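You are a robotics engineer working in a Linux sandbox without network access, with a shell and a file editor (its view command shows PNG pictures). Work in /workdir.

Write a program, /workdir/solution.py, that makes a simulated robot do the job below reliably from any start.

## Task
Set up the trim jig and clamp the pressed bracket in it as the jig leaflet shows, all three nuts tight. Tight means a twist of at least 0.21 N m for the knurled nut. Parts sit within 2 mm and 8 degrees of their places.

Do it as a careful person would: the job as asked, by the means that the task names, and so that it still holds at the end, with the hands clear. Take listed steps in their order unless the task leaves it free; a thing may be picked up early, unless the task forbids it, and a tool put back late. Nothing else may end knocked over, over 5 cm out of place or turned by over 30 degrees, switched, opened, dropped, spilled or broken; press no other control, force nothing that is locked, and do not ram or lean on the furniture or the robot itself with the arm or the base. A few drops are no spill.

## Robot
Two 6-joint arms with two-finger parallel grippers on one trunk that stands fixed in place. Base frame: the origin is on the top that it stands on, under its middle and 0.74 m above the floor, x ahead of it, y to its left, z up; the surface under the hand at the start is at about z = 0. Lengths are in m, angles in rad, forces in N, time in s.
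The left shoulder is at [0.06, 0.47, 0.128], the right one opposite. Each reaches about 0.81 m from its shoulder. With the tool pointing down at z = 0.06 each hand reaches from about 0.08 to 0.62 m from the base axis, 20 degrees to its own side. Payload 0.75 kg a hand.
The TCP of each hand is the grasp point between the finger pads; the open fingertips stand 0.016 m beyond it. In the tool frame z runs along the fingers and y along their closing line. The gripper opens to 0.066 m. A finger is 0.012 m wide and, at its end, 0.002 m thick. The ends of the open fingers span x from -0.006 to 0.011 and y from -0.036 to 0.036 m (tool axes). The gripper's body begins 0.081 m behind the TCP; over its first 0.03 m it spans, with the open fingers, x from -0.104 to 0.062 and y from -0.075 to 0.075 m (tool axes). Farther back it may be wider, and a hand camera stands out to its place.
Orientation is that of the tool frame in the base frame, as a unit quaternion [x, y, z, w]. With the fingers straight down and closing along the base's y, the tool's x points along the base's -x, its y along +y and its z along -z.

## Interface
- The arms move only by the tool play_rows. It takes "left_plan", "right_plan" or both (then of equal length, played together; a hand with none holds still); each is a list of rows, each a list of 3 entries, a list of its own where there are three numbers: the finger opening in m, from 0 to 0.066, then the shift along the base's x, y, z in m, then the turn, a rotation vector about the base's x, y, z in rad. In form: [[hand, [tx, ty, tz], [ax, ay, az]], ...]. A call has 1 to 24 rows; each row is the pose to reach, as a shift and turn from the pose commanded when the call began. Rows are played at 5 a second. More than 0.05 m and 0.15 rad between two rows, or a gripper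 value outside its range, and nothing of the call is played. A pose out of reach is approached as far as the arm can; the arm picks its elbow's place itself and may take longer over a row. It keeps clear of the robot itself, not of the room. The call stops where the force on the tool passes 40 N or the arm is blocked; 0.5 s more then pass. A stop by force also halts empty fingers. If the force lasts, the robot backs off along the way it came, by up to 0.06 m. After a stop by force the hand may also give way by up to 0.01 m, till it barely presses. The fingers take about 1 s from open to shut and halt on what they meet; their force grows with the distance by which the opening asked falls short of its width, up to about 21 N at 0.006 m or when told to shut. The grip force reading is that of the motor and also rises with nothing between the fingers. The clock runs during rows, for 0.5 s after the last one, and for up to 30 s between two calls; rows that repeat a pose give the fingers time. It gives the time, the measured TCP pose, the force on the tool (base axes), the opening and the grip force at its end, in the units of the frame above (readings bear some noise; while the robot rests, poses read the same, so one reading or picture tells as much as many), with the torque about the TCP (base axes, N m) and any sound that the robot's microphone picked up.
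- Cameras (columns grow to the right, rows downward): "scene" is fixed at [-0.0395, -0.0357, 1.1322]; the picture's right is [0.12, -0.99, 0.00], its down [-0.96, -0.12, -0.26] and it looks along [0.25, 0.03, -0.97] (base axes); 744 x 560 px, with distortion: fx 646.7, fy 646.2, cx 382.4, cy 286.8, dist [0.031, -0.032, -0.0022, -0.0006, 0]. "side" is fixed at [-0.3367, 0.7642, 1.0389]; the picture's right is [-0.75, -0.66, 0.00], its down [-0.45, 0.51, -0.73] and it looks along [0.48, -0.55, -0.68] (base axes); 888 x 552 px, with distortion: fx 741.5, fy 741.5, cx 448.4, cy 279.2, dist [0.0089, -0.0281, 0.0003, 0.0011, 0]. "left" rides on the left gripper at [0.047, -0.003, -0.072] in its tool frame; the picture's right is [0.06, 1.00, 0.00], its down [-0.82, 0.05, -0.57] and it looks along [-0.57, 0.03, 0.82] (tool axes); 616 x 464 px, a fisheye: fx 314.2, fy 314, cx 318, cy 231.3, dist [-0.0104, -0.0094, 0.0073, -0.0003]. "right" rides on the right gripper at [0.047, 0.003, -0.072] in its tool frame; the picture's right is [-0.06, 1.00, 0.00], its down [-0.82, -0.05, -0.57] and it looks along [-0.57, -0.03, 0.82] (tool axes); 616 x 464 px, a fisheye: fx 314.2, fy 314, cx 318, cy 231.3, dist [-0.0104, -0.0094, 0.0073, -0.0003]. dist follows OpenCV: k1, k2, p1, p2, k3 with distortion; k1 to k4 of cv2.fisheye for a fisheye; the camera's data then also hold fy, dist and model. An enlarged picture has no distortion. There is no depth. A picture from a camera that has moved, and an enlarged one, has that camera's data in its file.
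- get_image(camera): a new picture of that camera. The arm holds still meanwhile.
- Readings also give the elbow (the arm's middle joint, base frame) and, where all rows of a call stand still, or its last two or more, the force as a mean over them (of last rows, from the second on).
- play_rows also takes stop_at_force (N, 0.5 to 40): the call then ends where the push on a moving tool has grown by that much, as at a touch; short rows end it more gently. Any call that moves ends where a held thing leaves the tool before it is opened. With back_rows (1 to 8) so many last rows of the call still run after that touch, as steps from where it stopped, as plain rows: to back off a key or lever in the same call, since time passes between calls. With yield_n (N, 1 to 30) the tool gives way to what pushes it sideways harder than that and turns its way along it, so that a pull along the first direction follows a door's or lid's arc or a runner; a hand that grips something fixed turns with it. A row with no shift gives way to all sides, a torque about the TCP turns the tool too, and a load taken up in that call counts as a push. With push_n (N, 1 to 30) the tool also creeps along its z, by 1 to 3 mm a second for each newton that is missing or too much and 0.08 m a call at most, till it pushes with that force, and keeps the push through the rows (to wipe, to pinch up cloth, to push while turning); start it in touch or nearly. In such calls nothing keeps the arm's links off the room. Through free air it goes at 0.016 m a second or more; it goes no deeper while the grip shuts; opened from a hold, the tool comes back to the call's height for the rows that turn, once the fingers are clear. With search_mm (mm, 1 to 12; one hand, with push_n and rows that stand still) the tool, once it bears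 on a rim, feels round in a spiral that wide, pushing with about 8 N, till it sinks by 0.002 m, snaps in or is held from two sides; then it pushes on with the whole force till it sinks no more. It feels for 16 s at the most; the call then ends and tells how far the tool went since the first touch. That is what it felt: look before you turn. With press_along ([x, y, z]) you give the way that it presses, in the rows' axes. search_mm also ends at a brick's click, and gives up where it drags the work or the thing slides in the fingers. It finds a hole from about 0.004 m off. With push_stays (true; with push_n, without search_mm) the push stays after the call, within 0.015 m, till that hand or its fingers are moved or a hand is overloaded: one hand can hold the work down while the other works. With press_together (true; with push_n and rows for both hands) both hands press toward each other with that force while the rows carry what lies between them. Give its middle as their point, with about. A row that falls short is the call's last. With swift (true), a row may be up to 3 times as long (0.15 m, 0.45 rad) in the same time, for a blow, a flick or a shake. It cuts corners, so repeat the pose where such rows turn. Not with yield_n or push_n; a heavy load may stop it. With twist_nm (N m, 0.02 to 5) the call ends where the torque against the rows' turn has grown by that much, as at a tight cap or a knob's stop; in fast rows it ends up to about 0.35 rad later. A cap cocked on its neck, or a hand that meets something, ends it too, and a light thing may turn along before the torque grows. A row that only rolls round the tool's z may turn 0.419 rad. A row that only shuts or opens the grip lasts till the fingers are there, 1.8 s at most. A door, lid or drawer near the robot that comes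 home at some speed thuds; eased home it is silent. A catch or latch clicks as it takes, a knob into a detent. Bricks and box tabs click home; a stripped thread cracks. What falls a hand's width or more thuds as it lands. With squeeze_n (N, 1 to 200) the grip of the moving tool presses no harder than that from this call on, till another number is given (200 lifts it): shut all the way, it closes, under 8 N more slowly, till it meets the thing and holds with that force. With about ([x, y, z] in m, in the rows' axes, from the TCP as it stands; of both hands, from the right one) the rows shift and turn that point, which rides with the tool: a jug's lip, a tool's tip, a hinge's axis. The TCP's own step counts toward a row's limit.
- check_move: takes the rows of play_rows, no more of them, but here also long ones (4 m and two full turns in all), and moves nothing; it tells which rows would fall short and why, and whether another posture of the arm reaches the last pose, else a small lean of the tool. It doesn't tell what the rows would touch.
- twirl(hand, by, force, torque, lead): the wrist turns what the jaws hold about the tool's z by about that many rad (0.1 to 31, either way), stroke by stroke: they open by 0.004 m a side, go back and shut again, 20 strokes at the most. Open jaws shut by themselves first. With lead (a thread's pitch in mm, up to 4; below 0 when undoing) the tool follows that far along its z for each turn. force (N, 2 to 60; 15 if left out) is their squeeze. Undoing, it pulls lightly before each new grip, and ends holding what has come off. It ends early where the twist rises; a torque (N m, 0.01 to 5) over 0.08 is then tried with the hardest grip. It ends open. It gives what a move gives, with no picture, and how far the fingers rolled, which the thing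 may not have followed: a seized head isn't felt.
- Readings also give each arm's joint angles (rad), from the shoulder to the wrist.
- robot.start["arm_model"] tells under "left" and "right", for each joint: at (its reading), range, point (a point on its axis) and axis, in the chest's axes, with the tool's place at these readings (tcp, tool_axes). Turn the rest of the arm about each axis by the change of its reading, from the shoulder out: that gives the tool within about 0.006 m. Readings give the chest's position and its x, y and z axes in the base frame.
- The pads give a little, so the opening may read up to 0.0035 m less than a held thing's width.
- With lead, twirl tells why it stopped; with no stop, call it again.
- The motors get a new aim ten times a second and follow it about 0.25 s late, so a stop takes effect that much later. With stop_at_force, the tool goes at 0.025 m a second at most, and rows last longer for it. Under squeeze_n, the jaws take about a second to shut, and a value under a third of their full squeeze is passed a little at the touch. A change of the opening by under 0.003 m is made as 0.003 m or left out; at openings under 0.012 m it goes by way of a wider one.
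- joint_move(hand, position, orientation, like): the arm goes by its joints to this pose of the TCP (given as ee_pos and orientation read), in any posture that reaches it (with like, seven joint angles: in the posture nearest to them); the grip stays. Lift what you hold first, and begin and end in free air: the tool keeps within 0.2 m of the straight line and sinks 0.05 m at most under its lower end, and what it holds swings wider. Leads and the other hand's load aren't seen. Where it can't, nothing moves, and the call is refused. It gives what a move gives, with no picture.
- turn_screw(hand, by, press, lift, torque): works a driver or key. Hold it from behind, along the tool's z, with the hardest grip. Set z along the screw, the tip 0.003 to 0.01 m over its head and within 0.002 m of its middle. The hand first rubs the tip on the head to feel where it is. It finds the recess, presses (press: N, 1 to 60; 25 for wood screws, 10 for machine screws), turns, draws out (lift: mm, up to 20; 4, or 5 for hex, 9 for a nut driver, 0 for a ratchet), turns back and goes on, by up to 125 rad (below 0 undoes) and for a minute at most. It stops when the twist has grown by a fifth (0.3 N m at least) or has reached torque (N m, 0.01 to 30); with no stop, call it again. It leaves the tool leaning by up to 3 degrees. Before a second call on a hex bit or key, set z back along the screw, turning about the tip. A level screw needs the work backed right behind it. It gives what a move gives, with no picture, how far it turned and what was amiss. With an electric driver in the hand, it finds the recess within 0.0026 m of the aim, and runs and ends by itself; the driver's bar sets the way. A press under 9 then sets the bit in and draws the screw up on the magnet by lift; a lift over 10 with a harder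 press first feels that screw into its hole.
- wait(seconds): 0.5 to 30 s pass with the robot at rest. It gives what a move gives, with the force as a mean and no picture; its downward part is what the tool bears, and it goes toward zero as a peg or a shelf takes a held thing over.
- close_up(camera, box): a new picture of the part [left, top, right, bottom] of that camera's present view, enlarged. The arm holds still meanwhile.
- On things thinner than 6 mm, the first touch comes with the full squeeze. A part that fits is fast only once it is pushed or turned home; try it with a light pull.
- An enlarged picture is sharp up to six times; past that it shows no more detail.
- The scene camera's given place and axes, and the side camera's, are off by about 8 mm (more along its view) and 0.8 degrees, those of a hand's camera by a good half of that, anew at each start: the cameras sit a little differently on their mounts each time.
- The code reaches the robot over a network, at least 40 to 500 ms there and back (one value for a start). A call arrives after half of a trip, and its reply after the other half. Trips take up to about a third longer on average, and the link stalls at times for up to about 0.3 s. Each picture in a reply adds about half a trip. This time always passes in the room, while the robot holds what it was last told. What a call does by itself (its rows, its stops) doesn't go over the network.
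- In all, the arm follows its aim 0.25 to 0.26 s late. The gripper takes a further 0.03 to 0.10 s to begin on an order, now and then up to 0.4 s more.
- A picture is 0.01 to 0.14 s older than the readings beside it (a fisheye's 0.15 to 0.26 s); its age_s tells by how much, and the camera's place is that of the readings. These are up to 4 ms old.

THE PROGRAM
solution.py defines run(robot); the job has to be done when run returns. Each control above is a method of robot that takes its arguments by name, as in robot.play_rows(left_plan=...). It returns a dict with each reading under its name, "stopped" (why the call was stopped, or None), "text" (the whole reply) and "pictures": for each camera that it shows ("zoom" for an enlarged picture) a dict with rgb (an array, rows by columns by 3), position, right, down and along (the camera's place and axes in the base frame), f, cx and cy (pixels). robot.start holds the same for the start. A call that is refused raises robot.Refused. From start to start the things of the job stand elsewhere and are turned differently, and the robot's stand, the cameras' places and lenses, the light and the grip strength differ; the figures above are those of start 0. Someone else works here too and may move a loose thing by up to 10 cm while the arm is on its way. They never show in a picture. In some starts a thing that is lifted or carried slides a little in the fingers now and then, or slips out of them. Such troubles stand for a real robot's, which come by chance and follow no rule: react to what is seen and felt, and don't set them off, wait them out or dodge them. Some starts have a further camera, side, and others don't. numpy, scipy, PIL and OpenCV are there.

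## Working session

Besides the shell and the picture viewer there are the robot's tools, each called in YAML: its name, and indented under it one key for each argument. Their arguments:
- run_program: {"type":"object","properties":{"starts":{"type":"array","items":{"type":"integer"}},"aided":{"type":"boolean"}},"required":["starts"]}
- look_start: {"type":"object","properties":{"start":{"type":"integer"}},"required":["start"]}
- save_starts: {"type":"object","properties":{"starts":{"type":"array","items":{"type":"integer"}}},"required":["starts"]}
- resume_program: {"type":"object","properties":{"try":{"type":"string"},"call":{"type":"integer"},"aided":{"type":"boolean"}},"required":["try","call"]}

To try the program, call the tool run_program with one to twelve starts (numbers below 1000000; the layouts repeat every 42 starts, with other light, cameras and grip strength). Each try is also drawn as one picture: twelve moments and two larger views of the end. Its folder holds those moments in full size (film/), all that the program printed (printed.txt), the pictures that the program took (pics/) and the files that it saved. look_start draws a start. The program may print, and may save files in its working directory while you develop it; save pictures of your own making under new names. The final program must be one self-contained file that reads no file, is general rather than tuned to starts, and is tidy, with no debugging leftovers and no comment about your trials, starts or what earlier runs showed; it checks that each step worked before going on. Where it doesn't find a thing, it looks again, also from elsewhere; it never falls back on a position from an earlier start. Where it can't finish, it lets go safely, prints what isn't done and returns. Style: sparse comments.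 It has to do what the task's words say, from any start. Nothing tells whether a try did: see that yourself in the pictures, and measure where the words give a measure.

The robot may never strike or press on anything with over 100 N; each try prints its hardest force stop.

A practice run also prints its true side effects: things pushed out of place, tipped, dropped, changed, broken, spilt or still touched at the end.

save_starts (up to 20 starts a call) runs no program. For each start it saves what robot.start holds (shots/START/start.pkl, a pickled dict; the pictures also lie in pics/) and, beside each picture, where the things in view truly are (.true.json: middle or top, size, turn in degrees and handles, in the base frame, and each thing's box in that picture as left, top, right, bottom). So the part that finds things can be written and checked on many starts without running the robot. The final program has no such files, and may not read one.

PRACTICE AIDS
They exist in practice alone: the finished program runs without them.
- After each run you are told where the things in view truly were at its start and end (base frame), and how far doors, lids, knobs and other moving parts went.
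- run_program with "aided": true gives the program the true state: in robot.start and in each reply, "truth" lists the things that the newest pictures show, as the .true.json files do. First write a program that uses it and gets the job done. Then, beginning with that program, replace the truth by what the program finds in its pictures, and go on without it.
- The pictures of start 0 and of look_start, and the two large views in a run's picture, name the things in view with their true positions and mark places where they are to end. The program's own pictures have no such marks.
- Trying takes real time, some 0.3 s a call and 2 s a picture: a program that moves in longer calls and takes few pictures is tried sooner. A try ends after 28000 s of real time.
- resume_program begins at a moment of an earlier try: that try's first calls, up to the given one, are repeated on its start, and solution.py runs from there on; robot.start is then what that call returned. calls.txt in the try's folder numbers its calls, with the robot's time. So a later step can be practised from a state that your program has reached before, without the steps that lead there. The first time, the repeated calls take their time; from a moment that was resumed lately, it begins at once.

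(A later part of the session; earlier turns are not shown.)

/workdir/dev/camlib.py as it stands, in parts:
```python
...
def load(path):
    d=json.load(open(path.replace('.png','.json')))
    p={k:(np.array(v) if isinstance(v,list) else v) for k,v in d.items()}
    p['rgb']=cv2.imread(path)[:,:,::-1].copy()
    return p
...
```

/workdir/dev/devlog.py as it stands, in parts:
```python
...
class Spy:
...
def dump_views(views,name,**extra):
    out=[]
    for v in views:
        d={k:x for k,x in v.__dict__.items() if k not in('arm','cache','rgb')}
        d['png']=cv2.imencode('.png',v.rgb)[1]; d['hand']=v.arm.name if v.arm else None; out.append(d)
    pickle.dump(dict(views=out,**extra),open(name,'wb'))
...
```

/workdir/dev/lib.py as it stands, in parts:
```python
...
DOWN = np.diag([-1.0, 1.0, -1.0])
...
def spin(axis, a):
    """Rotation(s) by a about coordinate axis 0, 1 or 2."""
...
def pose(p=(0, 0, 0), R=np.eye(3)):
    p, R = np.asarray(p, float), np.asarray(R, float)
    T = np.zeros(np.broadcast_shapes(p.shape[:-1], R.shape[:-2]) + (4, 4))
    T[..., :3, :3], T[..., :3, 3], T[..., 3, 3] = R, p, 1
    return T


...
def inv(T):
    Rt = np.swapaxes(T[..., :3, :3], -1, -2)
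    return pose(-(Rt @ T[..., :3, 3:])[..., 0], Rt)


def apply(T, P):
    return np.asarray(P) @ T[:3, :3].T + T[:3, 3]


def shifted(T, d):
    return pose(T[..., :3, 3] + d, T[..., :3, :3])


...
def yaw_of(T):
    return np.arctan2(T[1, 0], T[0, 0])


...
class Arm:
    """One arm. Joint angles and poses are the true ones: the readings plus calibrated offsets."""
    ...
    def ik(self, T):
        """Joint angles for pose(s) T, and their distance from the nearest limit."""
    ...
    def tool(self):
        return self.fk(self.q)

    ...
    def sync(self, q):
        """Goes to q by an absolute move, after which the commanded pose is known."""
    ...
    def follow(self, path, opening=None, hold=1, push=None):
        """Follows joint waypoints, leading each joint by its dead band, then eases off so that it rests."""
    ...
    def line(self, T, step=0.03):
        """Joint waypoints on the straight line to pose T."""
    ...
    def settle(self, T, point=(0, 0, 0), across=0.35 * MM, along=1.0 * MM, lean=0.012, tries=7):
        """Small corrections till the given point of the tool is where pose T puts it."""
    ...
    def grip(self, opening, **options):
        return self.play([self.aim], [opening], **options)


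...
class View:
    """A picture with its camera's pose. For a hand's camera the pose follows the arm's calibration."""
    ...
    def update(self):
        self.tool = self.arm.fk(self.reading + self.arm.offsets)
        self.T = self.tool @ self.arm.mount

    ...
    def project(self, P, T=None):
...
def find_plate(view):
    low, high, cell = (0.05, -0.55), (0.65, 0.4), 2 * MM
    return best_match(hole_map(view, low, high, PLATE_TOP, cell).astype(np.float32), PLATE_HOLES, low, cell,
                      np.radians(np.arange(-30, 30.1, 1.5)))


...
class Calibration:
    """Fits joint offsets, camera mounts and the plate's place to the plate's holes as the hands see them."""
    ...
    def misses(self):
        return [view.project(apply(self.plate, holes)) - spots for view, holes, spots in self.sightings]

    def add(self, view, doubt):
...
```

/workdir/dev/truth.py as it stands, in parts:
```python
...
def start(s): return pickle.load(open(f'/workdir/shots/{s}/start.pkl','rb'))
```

```bash
cd /workdir && cat src/20_view.py src/30_calib.py dev/devlog.py dev/t2.py dev/build.py dev/truth.py dev/vload.py dev/mont.py
```

```text
# ---------------------------------------------------------------- pictures

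def given_pose(picture):
    return pose(picture['position'], np.column_stack([picture[k] for k in ('right', 'down', 'along')]))


class View:
    """A picture with its camera's pose. For a hand's camera the pose follows the arm's calibration."""

    def __init__(self, picture, arm=None):
        self.rgb, self.arm = picture['rgb'], arm
        self.size = np.array(self.rgb.shape[1::-1])
        self.f = np.array([picture['f'], picture.get('fy', picture['f'])])
        self.centre = np.array([picture['cx'], picture['cy']])
        self.model, self.dist = picture.get('model'), picture.get('dist')
        self.T = given_pose(picture)
        self.cache = {}
        if arm:
            self.reading, self.width = arm.ik(self.T @ inv(arm.nominal_mount))[0], arm.width
            self.update()

    def update(self):
        self.tool = self.arm.fk(self.reading + self.arm.offsets)
        self.T = self.tool @ self.arm.mount

    @property
    def eye(self):
        return self.T[:3, 3]

    def project(self, P, T=None):
        T = self.T if T is None else T
        C = (np.asarray(P) - T[:3, 3]) @ T[:3, :3]
        if self.model == 'fisheye':
            r = np.maximum(np.hypot(C[..., 0], C[..., 1]), 1e-9)
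            a = np.minimum(np.arctan2(r, C[..., 2]), 1.5)
            k, s = self.dist, a * a
            xy = C[..., :2] * (a * (1 + s * (k[0] + s * (k[1] + s * (k[2] + s * k[3])))) / r)[..., None]
        else:
            xy = C[..., :2] / np.maximum(C[..., 2:], 1e-4)
            if self.model:
                k1, k2, p1, p2, k3 = self.dist
                x, y, s = xy[..., 0], xy[..., 1], np.minimum((xy ** 2).sum(-1), 1.2)
                g = 1 + s * (k1 + s * (k2 + s * k3))
                xy = np.stack([x * g + 2 * p1 * x * y + p2 * (s + 2 * x * x),
                               y * g + 2 * p2 * x * y + p1 * (s + 2 * y * y)], -1)
        return xy * self.f + self.centre

    def rays(self, uv):
        uv = np.asarray(uv, float).reshape(-1, 1, 2)
        K = np.array([[self.f[0], 0, self.centre[0]], [0, self.f[1], self.centre[1]], [0, 0, 1]])
        undistort = cv2.fisheye.undistortPoints if self.model == 'fisheye' else cv2.undistortPoints
        xy = undistort(uv, K, np.array(self.dist, float) if self.model else None).reshape(-1, 2)
        return unit(np.c_[xy, np.ones(len(xy))]) @ self.T[:3, :3].T

    def inside(self, uv, margin=2):
        ok = ((uv >= margin) & (uv <= self.size - 1 - margin)).all(-1)
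        if self.model == 'fisheye':
            ok &= np.linalg.norm((uv - self.centre) / self.f, axis=-1) < 1.02
        return ok

    def scale(self, p):
        """Pixels per metre at point p."""
        return self.f[0] / np.linalg.norm(p - self.eye)

    def grey(self):
        return cv2.GaussianBlur(self.rgb.astype(np.float32).mean(2), (0, 0), 0.6)


def sample(image, uv):
    """Bilinear samples of an image at pixel places of shape (n, m, 2)."""
    uv = np.asarray(uv, np.float32)
    return cv2.remap(image, uv[..., 0], uv[..., 1], cv2.INTER_LINEAR, borderMode=cv2.BORDER_REPLICATE)


def disc(n):
    return cv2.getStructuringElement(cv2.MORPH_ELLIPSE, (int(n) | 1, int(n) | 1))


def plan_view(view, image, low, high, z, cell):
    """The image as seen from above on the level z; rows run along x, columns along y."""
    xs, ys = (np.arange(a, b, cell) for a, b in zip(low, high))
    P = np.stack(np.broadcast_arrays(xs[:, None], ys[None], z), -1)
    uv = view.project(P)
    return sample(image, uv), view.inside(uv)


def best_match(score, points, low, cell, yaws):
    """The place and yaw at which the given plane points collect the highest mean score."""
    pad = int(np.linalg.norm(points[:, :2], axis=1).max() / cell) + 2
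    padded = np.pad(score, pad)
    best = (-np.inf, None)
    for yaw in yaws:
        total = np.zeros_like(score)
        for i, j in np.round(points @ spin(2, yaw)[:2].T / cell).astype(int) + pad:
            total += padded[i:i + score.shape[0], j:j + score.shape[1]]
        at = np.unravel_index(total.argmax(), total.shape)
        if total[at] / len(points) > best[0]:
            best = total[at] / len(points), flat(*(np.array(low) + np.array(at) * cell), yaw)
    return best
# ---------------------------------------------------------------- calibration

PLATE_TOP = 18 * MM
PLATE_HOLES = np.array([(x, y, 18) for x in (-96, -32, 32, 96) for y in (-96, -48, 0, 48, 96)]
                       + [(0, 128, 18), (0, -128, 18)]) * MM


def hole_map(view, low, high, z, cell=1.5 * MM):
    """How much each place on the level z looks like the middle of a dark hole."""
    grey, seen = plan_view(view, np.log(view.grey() + 4), low, high, z, cell)
    core = cv2.GaussianBlur(grey, (0, 0), 2.5 * MM / cell)
    ring = disc(26 * MM / cell).astype(np.float32)
    ring[cv2.distanceTransform(np.pad(ring, 1).astype(np.uint8), cv2.DIST_L2, 3)[1:-1, 1:-1] > 1.5] = 0
    darkest = cv2.erode(cv2.GaussianBlur(grey, (0, 0), 1.0), ring.astype(np.uint8))
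    return cv2.GaussianBlur(np.clip(darkest - core, 0, 0.4) * seen / 0.4, (0, 0), 1.5 * MM / cell)


def find_plate(view):
    low, high, cell = (0.05, -0.55), (0.65, 0.4), 2 * MM
    return best_match(hole_map(view, low, high, PLATE_TOP, cell).astype(np.float32), PLATE_HOLES, low, cell,
                      np.radians(np.arange(-30, 30.1, 1.5)))


def dark_spots(view, size):
    """Middles of the dark, round spots of about the given size in pixels."""
    grey = view.grey()
    around = cv2.morphologyEx(grey, cv2.MORPH_CLOSE, disc(2 * size))
    n, labels, stats, middles = cv2.connectedComponentsWithStats((grey < 0.68 * around).astype(np.uint8))
    spots = []
    for i in np.flatnonzero((stats[:, 4] > max(12, 0.08 * size ** 2)) & (stats[:, 4] < 2 * size ** 2)):
        x, y, w, h, area = stats[i]
        spread = np.linalg.eigvalsh(np.cov(np.nonzero(labels[y:y + h, x:x + w] == i)))
        if area > 0.95 * 4 * np.pi * np.sqrt(max(spread.prod(), 0)) and spread[1] < 4 * spread[0]:
            spots.append(middles[i])
    spots = np.reshape(spots, (-1, 2))
    return spots[view.inside(spots, size * 0.7)]


def match_holes(view, holes, doubt):
    """Pairs holes with dark spots in a view whose direction is off by up to doubt (rad)."""
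    spots = dark_spots(view, min(14 * MM * view.f[0] / abs(view.eye[2] - PLATE_TOP), 60))
    best = (0, np.zeros(0, int), np.zeros((0, 2)))
    if len(spots) < 5:
        return best[1:]
    seen, known = view.rays(spots), unit(holes - view.eye)
    spacing = 0.048 * view.scale(holes.mean(0))
    tried = []
    for j, i in zip(*np.nonzero(seen @ known.T > np.cos(doubt))):
        w = np.cross(seen[j], known[i]) @ view.T[:3, :3]
        if any(np.linalg.norm(w - old) < 0.015 for old in tried):
            continue
        tried.append(w)
        x = np.r_[0, 0, 0, w]
        for reach in (0.25 * spacing, 0.15 * spacing, 0.08 * spacing, 2.0, 1.0):
            uv = view.project(holes, view.T @ twist(x))
            gaps = np.linalg.norm(uv[:, None] - spots, axis=2)
            found = np.flatnonzero(gaps.min(1) < reach)
            if len(found) < 5:
                break
            paired = spots[gaps.argmin(1)[found]]
            J = np.stack([(view.project(holes[found], view.T @ twist(x + d)) - uv[found]).ravel() / 1e-5
                          for d in np.eye(6) * 1e-5], 1)
            x = x + np.linalg.solve(J.T @ J + np.diag([300] * 3 + [10] * 3), J.T @ (paired - uv[found]).ravel())
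        else:
            score = len(found) - np.linalg.norm(x[:3]) / 0.02 - np.linalg.norm(x[3:]) / 0.08
            if score > best[0]:
                best = score, found, paired
    return best[1:]


class Calibration:
    """Fits joint offsets, camera mounts and the plate's place to the plate's holes as the hands see them."""

    def __init__(self, arms, plate):
        self.arms, self.plate, self.sightings = arms, plate, []
        self.prior = np.r_[plate[:2, 3], yaw_of(plate), np.zeros(12 * len(arms))]
        one_arm = [0.03, 0.006, 0.006, 0.04, 0.01, 0.04, 0.006, 0.006, 0.008, 0.007, 0.007, 0.007]
        self.spread = np.r_[0.015, 0.015, 0.02, one_arm * len(arms)]
        self.x = self.prior.copy()

    def use(self, x):
        self.plate = flat(*x[:3])
        for arm, values in zip(self.arms, x[3:].reshape(-1, 12)):
            arm.offsets, arm.mount_error = values[:6].copy(), values[6:].copy()
        for view, _, _ in self.sightings:
            view.update()

    def misses(self):
        return [view.project(apply(self.plate, holes)) - spots for view, holes, spots in self.sightings]

    def add(self, view, doubt):
        found, spots = match_holes(view, apply(self.plate, PLATE_HOLES), doubt)
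        if len(found) < 7:
            return False
        self.sightings.append((view, PLATE_HOLES[found], spots))
        before = self.x
        self.fit()
        if max(np.median(np.linalg.norm(m, axis=1)) for m in self.misses()) > 1.5:
            self.sightings.pop()
            self.x = before
            self.use(before)
            view.update()
            return False
        return True

    def fit(self):
        def residuals(x):
            self.use(x)
            misses = np.concatenate(self.misses()).ravel() / 0.5
            return np.r_[misses / (1 + misses ** 2 / 4) ** 0.25, (x - self.prior) / self.spread]

        self.x = least_squares(residuals, self.x, x_scale=self.spread, max_nfev=15, ftol=1e-4).x
        self.use(self.x)
import pickle, time
class Spy:
    def __init__(s,robot): s._r=robot; s.start=robot.start; s.Refused=robot.Refused; s.n=0; s.truth=robot.start.get('truth')
    def __getattr__(s,k):
        f=getattr(s._r,k)
        def g(**a):
            r=f(**a); s.n+=1
            if r.get('truth'): s.truth=r['truth']
            if 'clock' in r: s.clock=r['clock']
            return r
        return g
def dump_views(views,name,**extra):
    out=[]
    for v in views:
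        d={k:x for k,x in v.__dict__.items() if k not in('arm','cache','rgb')}
        d['png']=cv2.imencode('.png',v.rgb)[1]; d['hand']=v.arm.name if v.arm else None; out.append(d)
    pickle.dump(dict(views=out,**extra),open(name,'wb'))
np.set_printoptions(precision=2,suppress=True,linewidth=170)
def run(robot):
    robot=Spy(robot)
    arms=[Arm(robot,'left'),Arm(robot,'right')]
    def look(a,box=None):
        r=robot.close_up(camera=a.name,box=box) if box else robot.get_image(camera=a.name)
        return View(r['pictures']['zoom' if box else a.name],a)
    park=lambda a:a.ik(pose(a.base*[1,1,0]+[0.22,0,0.25],DOWN))[0]
    def go(a,q): 
        s=a.follow([a.q+(q-a.q)*f for f in (0.25,0.5,0.75,1)])
        if s: print('stop',s)
    for a in arms: a.sync(park(a))
    sc=View(robot.get_image(camera='scene')['pictures']['scene'])
    s,plate=find_plate(sc)
    cal=Calibration(arms,plate); views=[sc]; LOG=[]
    for a in arms:
        for k,(dx,dy,z,yaw,tx,ty) in enumerate([(0,0.1,0.22,0,0,0),(0,0.1,0.15,-1.2,0,0),(0,0.06,0.12,1.2,0,0),(0,0.06,0.12,2.6,0,0),(-0.04,0.0,0.12,0,-0.5,0),(0,0.06,0.12,2.6,0,0),(0.0,0.1,0.12,0,0,0.5),(-0.03,0.12,0.12,-0.5,0,-0.5)]):
            if a.name=='right' and k in(2,5,7): continue
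            p=plate[:3,3]+[dx,dy*a.side,z]; az=np.arctan2(*(p-a.base)[1::-1])
            R=spin(2,az)@spin(0,ty)@spin(1,tx)@spin(2,yaw*a.side)@DOWN
            while a.ik(pose(p,R))[1]<0.0 and np.linalg.norm((p-a.base)[:2])>0.3: p=p-0.01*spin(2,az)[:,0]
            go(a,a.ik(pose(p,R))[0])
            if a.name=='left': views.append(look(a)); views.append(look(a))
            robot.wait(seconds=1.0)
            v=look(a); views.append(v); ok=cal.add(v,0.2 if k<2 else 0.1)
        print(a.name,np.array([np.median(np.linalg.norm(m,axis=1)) for m in cal.misses()]))
        if a.name=='left':
            rng=np.random.default_rng(0)
            for p in ([0.27,0.1,0.12],[0.3,0.0,0.11]):
                q=a.ik(pose(p,DOWN))[0]; go(a,q); sag,band=a.slack(q); aim=a.aim.copy()
                for i in range(70):
                    c=a.reading-sag; way=rng.choice([-1,1],6) if i%3==0 else way
                    aim=c+way*(band*rng.uniform(0.5,1.2,6)+rng.uniform(0,0.006,6))
                    A=[aim]*rng.choice([1,2,3])
                    if i%2: A=A+[c+way*band*0.3]
                    a.play(A); LOG.append((A,a.reading,robot.clock,sag,band))
                    if i%5==4: a.read(robot.wait(seconds=0.7)); LOG.append(([],a.reading,robot.clock,sag,band))
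        go(a,park(a))
    L,Rr=arms; n0=len(views); tools=[]
    go(Rr,Rr.ik(pose([0.27,-0.13,0.22],spin(2,np.pi/2)@spin(1,-0.65)@DOWN))[0]); robot.wait(seconds=1)
    for k,(yaw,op) in enumerate([(0,0.066),(np.pi/2,0.066),(np.pi/2,0.022),(0,0.022)]):
        d=(Rr.tool@Rr.mount)[:3,3]-[0.27,0.17,0]; az=np.arctan2(-d[1],-d[0])
        go(L,L.ik(pose([0.27,0.17,0.2],spin(2,az+yaw-np.pi)@DOWN))[0]); L.grip(op); L.read(robot.wait(seconds=1))
        v=look(Rr); u=v.project(apply(L.tool,[-0.01,0,-0.07])); h=105
        views.append(look(Rr,[int(u[0]-h),int(u[1]-h),int(u[0]+h),int(u[1]+h)])); tools.append((L.reading,L.width))
    views.append(look(L)); views.append(look(L,[208,100,428,320])); L.grip(0); views.append(look(L)); views.append(look(L,[258,120,378,240]))
    for v in views[1:]: v.update()
    dump_views(views,'views.pkl',plate=cal.plate,tools=[(L.fk(q+L.offsets),w,q+L.offsets) for q,w in tools],n0=n0,mounts={a.name:a.mount for a in arms},x=cal.x,LOG=LOG)
import sys,glob,os
os.chdir('/workdir')
parts=sorted(glob.glob('src/*.py'))
src='\n\n'.join(open(f).read().rstrip('\n')+'\n' for f in parts)
open('dev/lib.py','w').write(src)
for f in sys.argv[1:]: src+='\n\n'+open(f).read()
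open('solution.py','w').write(src)
compile(src,'solution.py','exec'); print(len(src.splitlines()),'lines')
import json,glob,pickle
def things(s):
    out={}
    for f in sorted(glob.glob(f'/workdir/shots/{s}/pics/*.true.json')):
        for t in json.load(open(f))['things']:
            out[(t['name'],tuple(t['centre'] if 'centre' in t else t.get('top')))]=t
    return list(out.values())
def start(s): return pickle.load(open(f'/workdir/shots/{s}/start.pkl','rb'))
from lib import *
import pickle
np.set_printoptions(precision=2,suppress=True,linewidth=170)
class FakeArm: pass
def load_views(f):
    D=pickle.load(open(f,'rb')); out=[]
    for d in D['views']:
        v=View.__new__(View); v.__dict__.update(d); v.rgb=cv2.imdecode(d['png'],1); v.cache={}; v.arm=None
        if d['hand']: v.arm=FakeArm(); v.arm.name=d['hand']
        out.append(v)
    D['views']=out; return D
def bgr(v): return np.ascontiguousarray(v.rgb[:,:,::-1])
import sys, cv2, numpy as np
def mont(files, out, cols=3, scale=1.0, labels=None):
    ims=[cv2.imread(f) if isinstance(f,str) else f for f in files]
    ims=[cv2.resize(i,None,fx=scale,fy=scale,interpolation=cv2.INTER_AREA if scale<1 else cv2.INTER_CUBIC) if scale!=1 else i for i in ims]
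    h=max(i.shape[0] for i in ims); w=max(i.shape[1] for i in ims)
    rows=(len(ims)+cols-1)//cols
    M=np.zeros((rows*h,cols*w,3),np.uint8)
    for k,i in enumerate(ims):
        r,c=divmod(k,cols); M[r*h:r*h+i.shape[0],c*w:c*w+i.shape[1]]=i
        t=labels[k] if labels else (files[k][-28:] if isinstance(files[k],str) else str(k))
        cv2.putText(M,str(t),(c*w+4,r*h+16),0,0.5,(0,255,255),1)
    cv2.imwrite(out,M)
if __name__=='__main__':
    mont(sys.argv[4:],sys.argv[1],int(sys.argv[2]),float(sys.argv[3]))
```

View /workdir/start0/pics/000_scene.png

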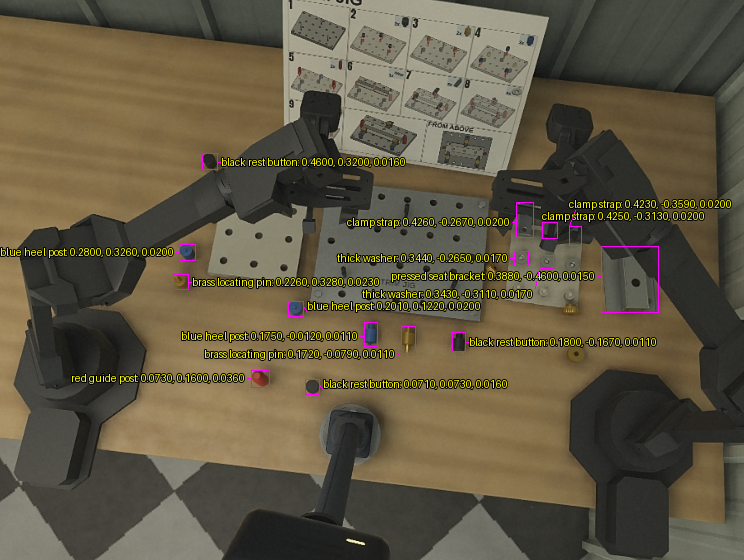

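View /workdir/start0/pics/000_left.png

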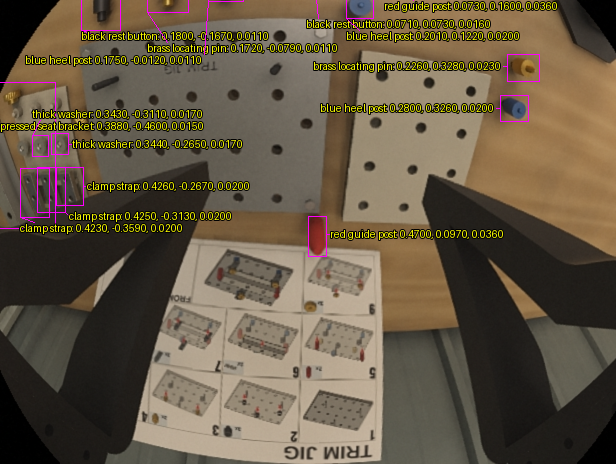

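```bash
cd /workdir && ls v runs runs/009_start1 runs/009_start1/pics shots/1 shots/1/pics && cat shots/0/pics/*scene*.true.json | head -c 3000
```

```text
runs:
004_start0
005_start20
006_start1
007_start1
007_start11
007_start13
007_start17
008_start1
009_start1

runs/009_start1:
calls.txt
film
film.png
pics
printed.txt
solution.py
views.pkl

runs/009_start1/pics:
000_left.json
000_left.png
000_right.json
000_right.png
000_scene.json
000_scene.png
000_side.json
000_side.png
003_scene.json
003_scene.png
005_left.json
005_left.png
006_left.json
006_left.png
009_left.json
009_left.png
011_left.json
011_left.png
012_left.json
012_left.png
015_left.json
015_left.png
018_left.json
018_left.png
019_left.json
019_left.png
021_left.json
021_left.png
024_left.json
024_left.png
025_left.json
025_left.png
027_left.json
027_left.png
030_left.json
030_left.png
031_left.json
031_left.png
033_left.json
033_left.png
036_left.json
036_left.png
037_left.json
037_left.png
039_left.json
039_left.png
042_left.json
042_left.png
043_left.json
043_left.png
045_left.json
045_left.png
048_left.json
048_left.png
049_left.json
049_left.png
051_left.json
051_left.png
251_right.json
251_right.png
254_right.json
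254_right.png
259_right.json
259_right.png
262_right.json
262_right.png
265_right.json
265_right.png
273_right.json
273_right.png
274_zoom.json
274_zoom.png
279_right.json
279_right.png
280_zoom.json
280_zoom.png
284_right.json
284_right.png
285_zoom.json
285_zoom.png
289_right.json
289_right.png
290_zoom.json
290_zoom.png
291_left.json
291_left.png
292_zoom.json
292_zoom.png
294_left.json
294_left.png
295_zoom.json
295_zoom.png

shots/1:
pics
start.pkl

shots/1/pics:
000_left.json
000_left.png
000_left.true.json
000_right.json
000_right.png
000_right.true.json
000_scene.json
000_scene.png
000_scene.true.json
000_side.json
000_side.png
000_side.true.json

v:
m1.png
m2.png
{"time_s": 0.0, "things": [{"name": "black rest button", "centre": [0.46, 0.32, 0.016], "size": [0.022, 0.022, 0.032], "yaw": -40.0, "tilt": 0, "foot_top_z": [0.0, 0.032], "box": [202, 153, 217, 169]}, {"name": "black rest button", "centre": [0.071, 0.073, 0.016], "size": [0.022, 0.022, 0.032], "yaw": 11.0, "tilt": 0, "foot_top_z": [0.0, 0.032], "box": [305, 379, 319, 394]}, {"name": "black rest button", "centre": [0.18, -0.167, 0.011], "size": [0.022, 0.022, 0.032], "yaw": 89.0, "tilt": 90, "foot_top_z": [-0.002, 0.024], "box": [452, 332, 465, 351]}, {"name": "brass locating pin", "centre": [0.226, 0.328, 0.023], "size": [0.022, 0.022, 0.046], "yaw": -148.0, "tilt": 0, "foot_top_z": [0.0, 0.046], "box": [173, 274, 188, 289]}, {"name": "brass locating pin", "centre": [0.172, -0.079, 0.011], "size": [0.022, 0.022, 0.046], "yaw": 92.0, "tilt": 90, "foot_top_z": [-0.002, 0.024], "box": [401, 326, 415, 353]}, {"name": "red guide post", "centre": [0.073, 0.16, 0.036], "size": [0.021, 0.021, 0.072], "yaw": -53.0, "tilt": 0, "foot_top_z": [0.0, 0.072], "box": [251, 370, 269, 387]}, {"name": "red guide post", "centre":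 [0.47, 0.097, 0.036], "size": [0.021, 0.021, 0.072], "yaw": 90.0, "tilt": 0, "foot_top_z": [0.0, 0.072]}, {"name": "blue heel post", "centre": [0.28, 0.326, 0.02], "size": [0.022, 0.022, 0.04], "yaw": -140.0, "tilt": 0, "foot_top_z": [0.0, 0.04], "box": [179, 244, 195, 260]}, {"name": "blue heel post", "centre": [0.201, 0.122, 0.02], "size": [0.022, 0.022, 0.04], "yaw": 98.0, "tilt": 0, "foot_top_z": [0.0, 0.04], "box": [288, 301, 303, 316]}, {"name": "blue heel post", "centre": [0.175, -0.012, 0.011], "size": [0.022, 0.022, 0.04], "yaw": -89.0, "tilt": 90, "foot_top_z": [-0.004, 0.026], "box": [364, 322, 377, 346]}, {"name": "pressed seat bracket", "centre": [0.388, -0.46, 0.015], "size": [0.232, 0.092, 0.029], "yaw": -175.0, "tilt": 0, "foot_top_z": [0.0, 0.029], "box": [601, 246, 658, 312]}, {"name": "clamp strap", "centre": [0.426, -0.267, 0.02], "size": [0.024, 0.08, 0.01], "yaw": -92.0, "tilt": 0, "foot_top_z": [0.015, 0.025], "box": [516, 202, 533, 237]}, {"name": "thick washer", "centre": [0.344, -0.265, 0.017], "size": [0.024, 0.024, 0.004], "yaw": -92.0, "tilt": 0, "foot_top_z": [0.015, 0.019], "box": [514, 251, 528, 265]}, {"name": "clamp strap", "centre": [0.425, -0.313, 0.02], "size": [0.024, 0.08, 0.01], "yaw": -92.0, "tilt": 0, "foot_top_z": [0.015, 0.025], "box": [542, 222, 557, 238]}, {"name": "thick washer", "centre": [0.343, -0.311, 0.017], "size": [0.024, 0.024, 0.004], "yaw": -92.0, "tilt": 0, "foot_top_z": [0.015, 0.019], "box": [539, 255, 553, 268]}, {"name": "clamp strap", "centre": [0.423, -0.359, 0.02], "size": [0.024, 0.08, 0.01], "yaw": -92.0, "tilt": 0, "foot_top_z": [0.015, 0.025], "box": [569, 226, 581, 245]}]}
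```

```bash
cd /workdir && ls runs/004_start0/pics runs/005_start20/pics | grep png | tr '\n' ' ' && python3 dev/mont.py v/m1.png 2 1.0 runs/009_start1/pics/291_left.png runs/009_start1/pics/292_zoom.png runs/009_start1/pics/294_left.png runs/009_start1/pics/295_zoom.png
```

```text
000_left.png 000_right.png 000_scene.png 000_side.png 001_zoom.png 002_zoom.png 003_zoom.png 005_scene.png 006_zoom.png 007_zoom.png 008_zoom.png 009_zoom.png 010_zoom.png 011_zoom.png 012_zoom.png 013_zoom.png 000_left.png 000_right.png 000_scene.png 000_side.png 001_zoom.png 002_zoom.png 003_zoom.png 004_zoom.png 005_zoom.png 006_zoom.png 007_zoom.png 008_zoom.png 009_zoom.png 
```

View /workdir/v/m1.png

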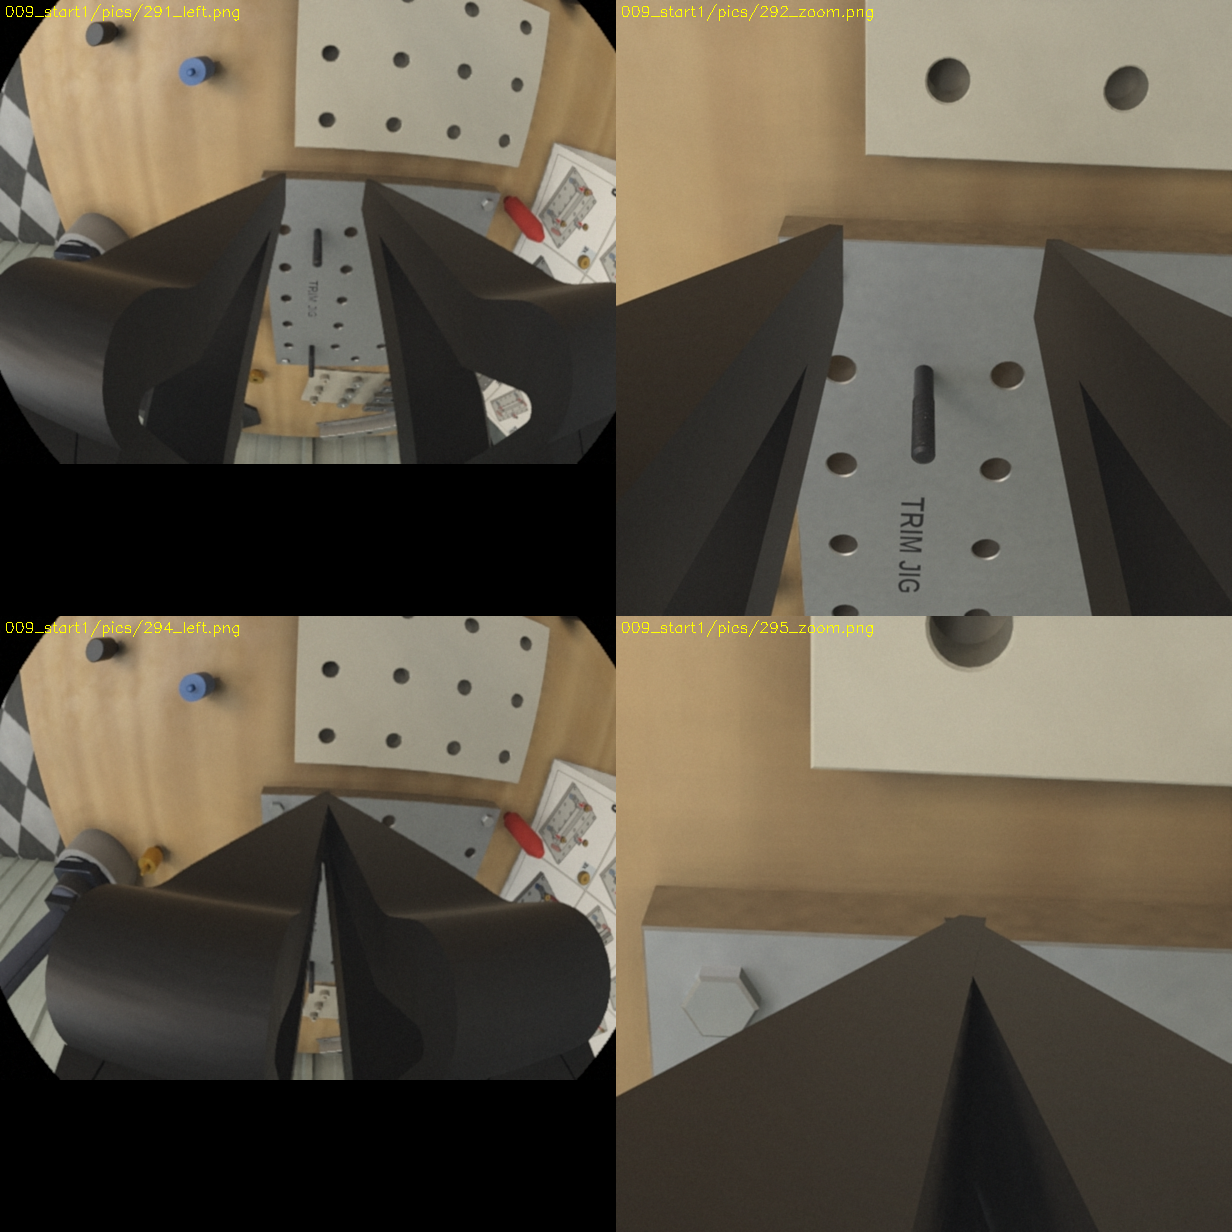

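```bash
cd /workdir && python3 dev/mont.py v/m1.png 3 0.7 runs/004_start0/pics/00{1,2,3,6,7,8,9}_zoom.png runs/004_start0/pics/01{0,1}_zoom.png
```

```text
(no output)
```

View /workdir/v/m1.png

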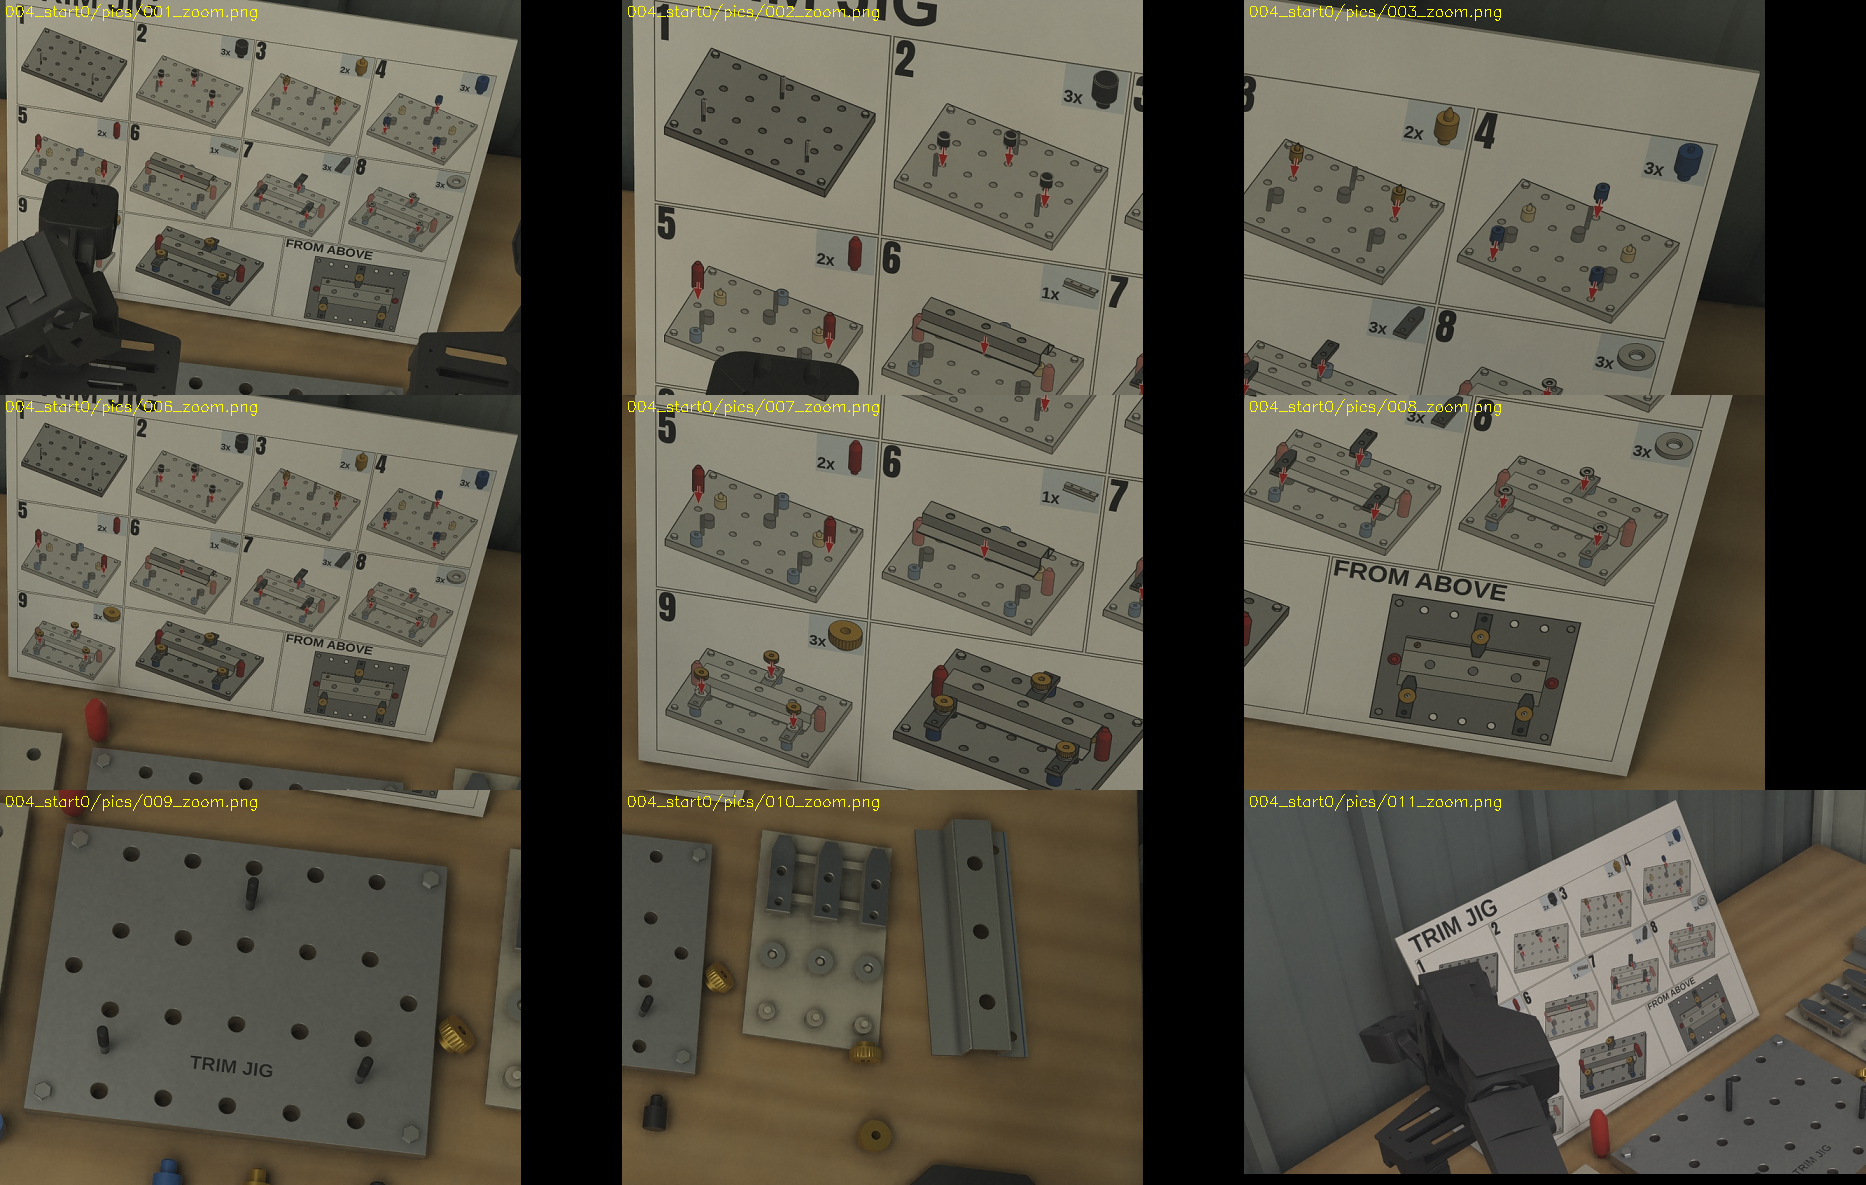

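```bash
cd /workdir && cat >> dev/devlog.py <<'EOF'
class _P(pickle.Pickler):
    def persistent_id(s,o):
        if isinstance(o,Spy): return ('robot',)
        if isinstance(o,type) and globals().get(o.__name__) is o and o.__module__==Spy.__module__: return ('cls',o.__name__)
        if isinstance(o,np.ndarray) and o.dtype==np.uint8 and o.ndim==3 and o.size>200000:
            return ('img',cv2.imencode('.png',o)[1].tobytes())
        if type(o).__name__=='Kind' : return ('kind',o.name)
        return None
def save_state(name,o):
    with open(name,'wb') as f: _P(f,4).dump(o)
def load_state(name,robot):
    class U(pickle.Unpickler):
        def persistent_load(s,p):
            if p[0]=='img': return cv2.imdecode(np.frombuffer(p[1],np.uint8),1)
            if p[0]=='kind': return KINDS[p[1]]
            return robot if p[0]=='robot' else globals()[p[1]]
    return U(open(name,'rb')).load()
EOF
cat > dev/x0.py <<'EOF'
def look(a,box=None):
    r=a.robot.close_up(camera=a.name,box=box) if box else a.robot.get_image(camera=a.name)
    return View(r['pictures']['zoom' if box else a.name],a)
def zoom(a,v,p,h=60):
    u=v.project(p); return look(a,[int(u[0]-h),int(u[1]-h),int(u[0]+h),int(u[1]+h)])
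park=lambda a:a.ik(pose(a.base*[1,1,0]+[0.22,0,0.25],DOWN))[0]
def go(a,q):
    s=a.follow([a.q+(q-a.q)*f for f in (0.25,0.5,0.75,1)])
    if s: print('stop',s)
def setup(robot):
    arms=[Arm(robot,'left'),Arm(robot,'right')]
    for a in arms: a.sync(park(a))
    sc=View(robot.get_image(camera='scene')['pictures']['scene'])
    s,plate=find_plate(sc)
    cal=Calibration(arms,plate)
    for a in arms:
        for k,(dx,dy,z,yaw,tx,ty) in enumerate([(0,0.1,0.22,0,0,0),(0,0.1,0.15,-1.2,0,0),(0,0.06,0.12,1.2,0,0),(0,0.06,0.12,2.6,0,0),(-0.04,0.0,0.12,0,-0.5,0),(0.0,0.1,0.12,0,0,0.5),(-0.03,0.12,0.12,-0.5,0,-0.5)]):
            p=plate[:3,3]+[dx,dy*a.side,z]; az=np.arctan2(*(p-a.base)[1::-1])
            R=spin(2,az)@spin(0,ty)@spin(1,tx)@spin(2,yaw*a.side)@DOWN
            while a.ik(pose(p,R))[1]<0.0 and np.linalg.norm((p-a.base)[:2])>0.3: p=p-0.01*spin(2,az)[:,0]
            go(a,a.ik(pose(p,R))[0])
            v=look(a); ok=cal.add(v,0.2 if k<2 else 0.1)
        print(a.name,np.array([np.median(np.linalg.norm(m,axis=1)) for m in cal.misses()]))
        go(a,park(a))
    return arms,cal,sc
EOF
cat > dev/x1.py <<'EOF'
def run(robot):
    robot=Spy(robot)
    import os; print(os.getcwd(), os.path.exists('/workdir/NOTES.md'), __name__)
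    truth=robot.start['truth']
    arms,cal,sc=setup(robot)
    print('plate',cal.plate[:3,3]*1e3,np.degrees(yaw_of(cal.plate)),'call',robot.n)
    robot.get_image(camera='scene')
    for t in robot.truth: print(t['name'],t['centre'],t['yaw'],t['tilt'])
    save_state('ck.pkl',(arms,cal,sc,robot.truth)); print('ck at',robot.n)
EOF
python3 dev/build.py dev/devlog.py dev/x0.py dev/x1.py
```

```text
563 lines
```

run_program:
  starts: [1]
  aided: true

```text
start 1: the program ran to its end; ended at 68 s after 34 calls; force stops 0; side effects: none; picture: runs/010_start1/film.png
truly, at the start (base frame, m): black rest button middle [0.079, 0.245, 0.016], turned 57.0 degrees; black rest button middle [0.351, 0.403, 0.016], turned -81.0 degrees; black rest button middle [0.489, 0.317, 0.016], turned 169.0 degrees; brass locating pin middle [0.091, 0.024, 0.023], turned -134.0 degrees; brass locating pin middle [0.179, 0.368, 0.023], turned -147.0 degrees; red guide post middle [0.421, 0.34, 0.036], turned 57.0 degrees; red guide post middle [0.475, 0.085, 0.036], turned 115.0 degrees; blue heel post middle [0.172, 0.197, 0.02], turned 61.0 degrees; blue heel post middle [0.225, 0.398, 0.02], turned -175.0 degrees; blue heel post middle [0.222, 0.302, 0.02], turned 36.0 degrees; pressed seat bracket middle [0.414, -0.508, 0.015], turned 22.0 degrees; clamp strap middle [0.431, -0.277, 0.02], turned -99.0 degrees; thick washer middle [0.35, -0.264, 0.017], turned -99.0 degrees; clamp strap middle [0.424, -0.322, 0.02], turned -99.0 degrees; thick washer middle [0.343, -0.309, 0.017], turned -99.0 degrees; clamp strap middle [0.416, -0.368, 0.02], turned -99.0 degrees
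truly, at the end (base frame, m): black rest button middle [0.079, 0.245, 0.016], turned 57.0 degrees; black rest button middle [0.351, 0.403, 0.016], turned -81.0 degrees; black rest button middle [0.489, 0.317, 0.016], turned 169.0 degrees; brass locating pin middle [0.091, 0.024, 0.023], turned -134.0 degrees; brass locating pin middle [0.179, 0.368, 0.023], turned -147.0 degrees; red guide post middle [0.421, 0.34, 0.036], turned 57.0 degrees; red guide post middle [0.475, 0.085, 0.036], turned 115.0 degrees; blue heel post middle [0.172, 0.197, 0.02], turned 61.0 degrees; blue heel post middle [0.225, 0.398, 0.02], turned -175.0 degrees; blue heel post middle [0.222, 0.302, 0.02], turned 36.0 degrees; pressed seat bracket middle [0.414, -0.508, 0.015], turned 22.0 degrees; clamp strap middle [0.431, -0.277, 0.02], turned -99.0 degrees; thick washer middle [0.35, -0.264, 0.017], turned -99.0 degrees; clamp strap middle [0.424, -0.322, 0.02], turned -99.0 degrees; thick washer middle [0.343, -0.309, 0.017], turned -99.0 degrees; clamp strap middle [0.416, -0.368, 0.02], turned -99.0 degrees
/workdir/runs/010_start1 True <run_path>
left [0.22 0.27 0.38 0.39 0.32 0.21 0.44]
right [0.26 0.24 0.37 0.37 0.35 0.19 0.45 0.09 0.17 0.21 0.28 0.2  0.19 0.22]
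plate [334.42 -50.74   0.  ] 0.09258345044765023 call 33
black rest button [0.079, 0.245, 0.016] 57.0 0
black rest button [0.351, 0.403, 0.016] -81.0 0
black rest button [0.489, 0.317, 0.016] 169.0 0
brass locating pin [0.091, 0.024, 0.023] -134.0 0
brass locating pin [0.179, 0.368, 0.023] -147.0 0
red guide post [0.421, 0.34, 0.036] 57.0 0
red guide post [0.475, 0.085, 0.036] 115.0 0
blue heel post [0.172, 0.197, 0.02] 61.0 0
blue heel post [0.225, 0.398, 0.02] -175.0 0
blue heel post [0.222, 0.302, 0.02] 36.0 0
pressed seat bracket [0.414, -0.508, 0.015] 22.0 0
clamp strap [0.431, -0.277, 0.02] -99.0 0
thick washer [0.35, -0.264, 0.017] -99.0 0
clamp strap [0.424, -0.322, 0.02] -99.0 0
thick washer [0.343, -0.309, 0.017] -99.0 0
clamp strap [0.416, -0.368, 0.02] -99.0 0
ck at 34
```

```bash
cd /workdir && cat > dev/x2.py <<'EOF'
def run(robot):
    robot=Spy(robot)
    arms,cal,sc,truth=load_state('/workdir/runs/010_start1/ck.pkl',robot)
    L,R=arms; views=[]
    def P(): return (L.tool[:3,3]*1e3)
    c=np.array([0.172,0.197,0.0]); yaw=np.pi
    G=lambda p,z:pose([p[0],p[1],z],spin(2,yaw)@DOWN)@pose([-0.004,0,0])
    yaw=-0.6
    L.opening=0.04
    go(L,L.ik(G(c,0.09))[0]); v=look(L); views+= [v,zoom(L,v,c+[0,0,0.02])]
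    L.follow(L.line(G(c,0.033))); print('at',P(),G(c,0.033)[:3,3]*1e3)
    print(L.settle(G(c,0.033),across=1e-3)); zg=L.tool[2,3]; Tg=L.tool
    L.grip(0.0); print('grip',L.reply['text'])
    L.follow(L.line(G(c,0.13)))
    v=look(L); views+=[v,zoom(L,v,apply(L.tool,[0.004,0,0.012]))]
    held=inv(Tg)@pose(c)
    print('held',held[:3,3]*1e3)
    h=apply(cal.plate,[-0.096,0.0,0.018])
    go(R,R.ik(pose(h+[0.02,-0.12,0.04],spin(2,np.pi/2)@spin(1,-0.75)@DOWN))[0])
    go(L,L.ik(G(h,0.13))[0]); v=look(L); views+=[v,zoom(L,v,h)]; print(cal.add(v,0.05), cal.plate[:3,3]*1e3)
    h=apply(cal.plate,[-0.096,0.0,0.018])
    at=lambda dx,dy,dz:pose(h+np.array([dx,dy,dz])*1e-3,L0[:3,:3])@inv(held)
    L0=G(h,0)@held; L0=pose(R=spin(2,yaw_of(L0)))
    tip=lambda:((L.tool@held)[:3,3]-h)*1e3
    L.follow(L.line(at(0,0,5)))
    print(L.settle(at(0,0,3),held[:3,3]),tip())
    v=look(R); views+=[v,zoom(R,v,h+[0,0,0.015],50)]
    save_state('ck.pkl',(arms,cal,sc,truth,held,h,L0)); print('ck',robot.n)
    for dx,dy in [(0,0),(1,0),(-1,0),(0,1),(0,-1),(2,0),(-2,0),(0,2),(0,-2)]:
        ok=L.settle(at(dx,dy,2.5),held[:3,3]); t0=tip()
        s=L.follow(L.line(at(dx,dy,-12),0.003),push=-2*Z)
        print((dx,dy),ok,t0,'->',tip(),s,L.force)
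        L.follow(L.line(shifted(L.tool,Z*(3-tip()[2])*1e-3),0.005))
    v=look(L); views+=[v,zoom(L,v,apply(L.tool,[0.004,0,0.012]))]
    for v in views: v.update()
    dump_views(views,'views.pkl',plate=cal.plate)
EOF
python3 dev/build.py dev/devlog.py dev/x0.py dev/x2.py
```

```text
590 lines
```

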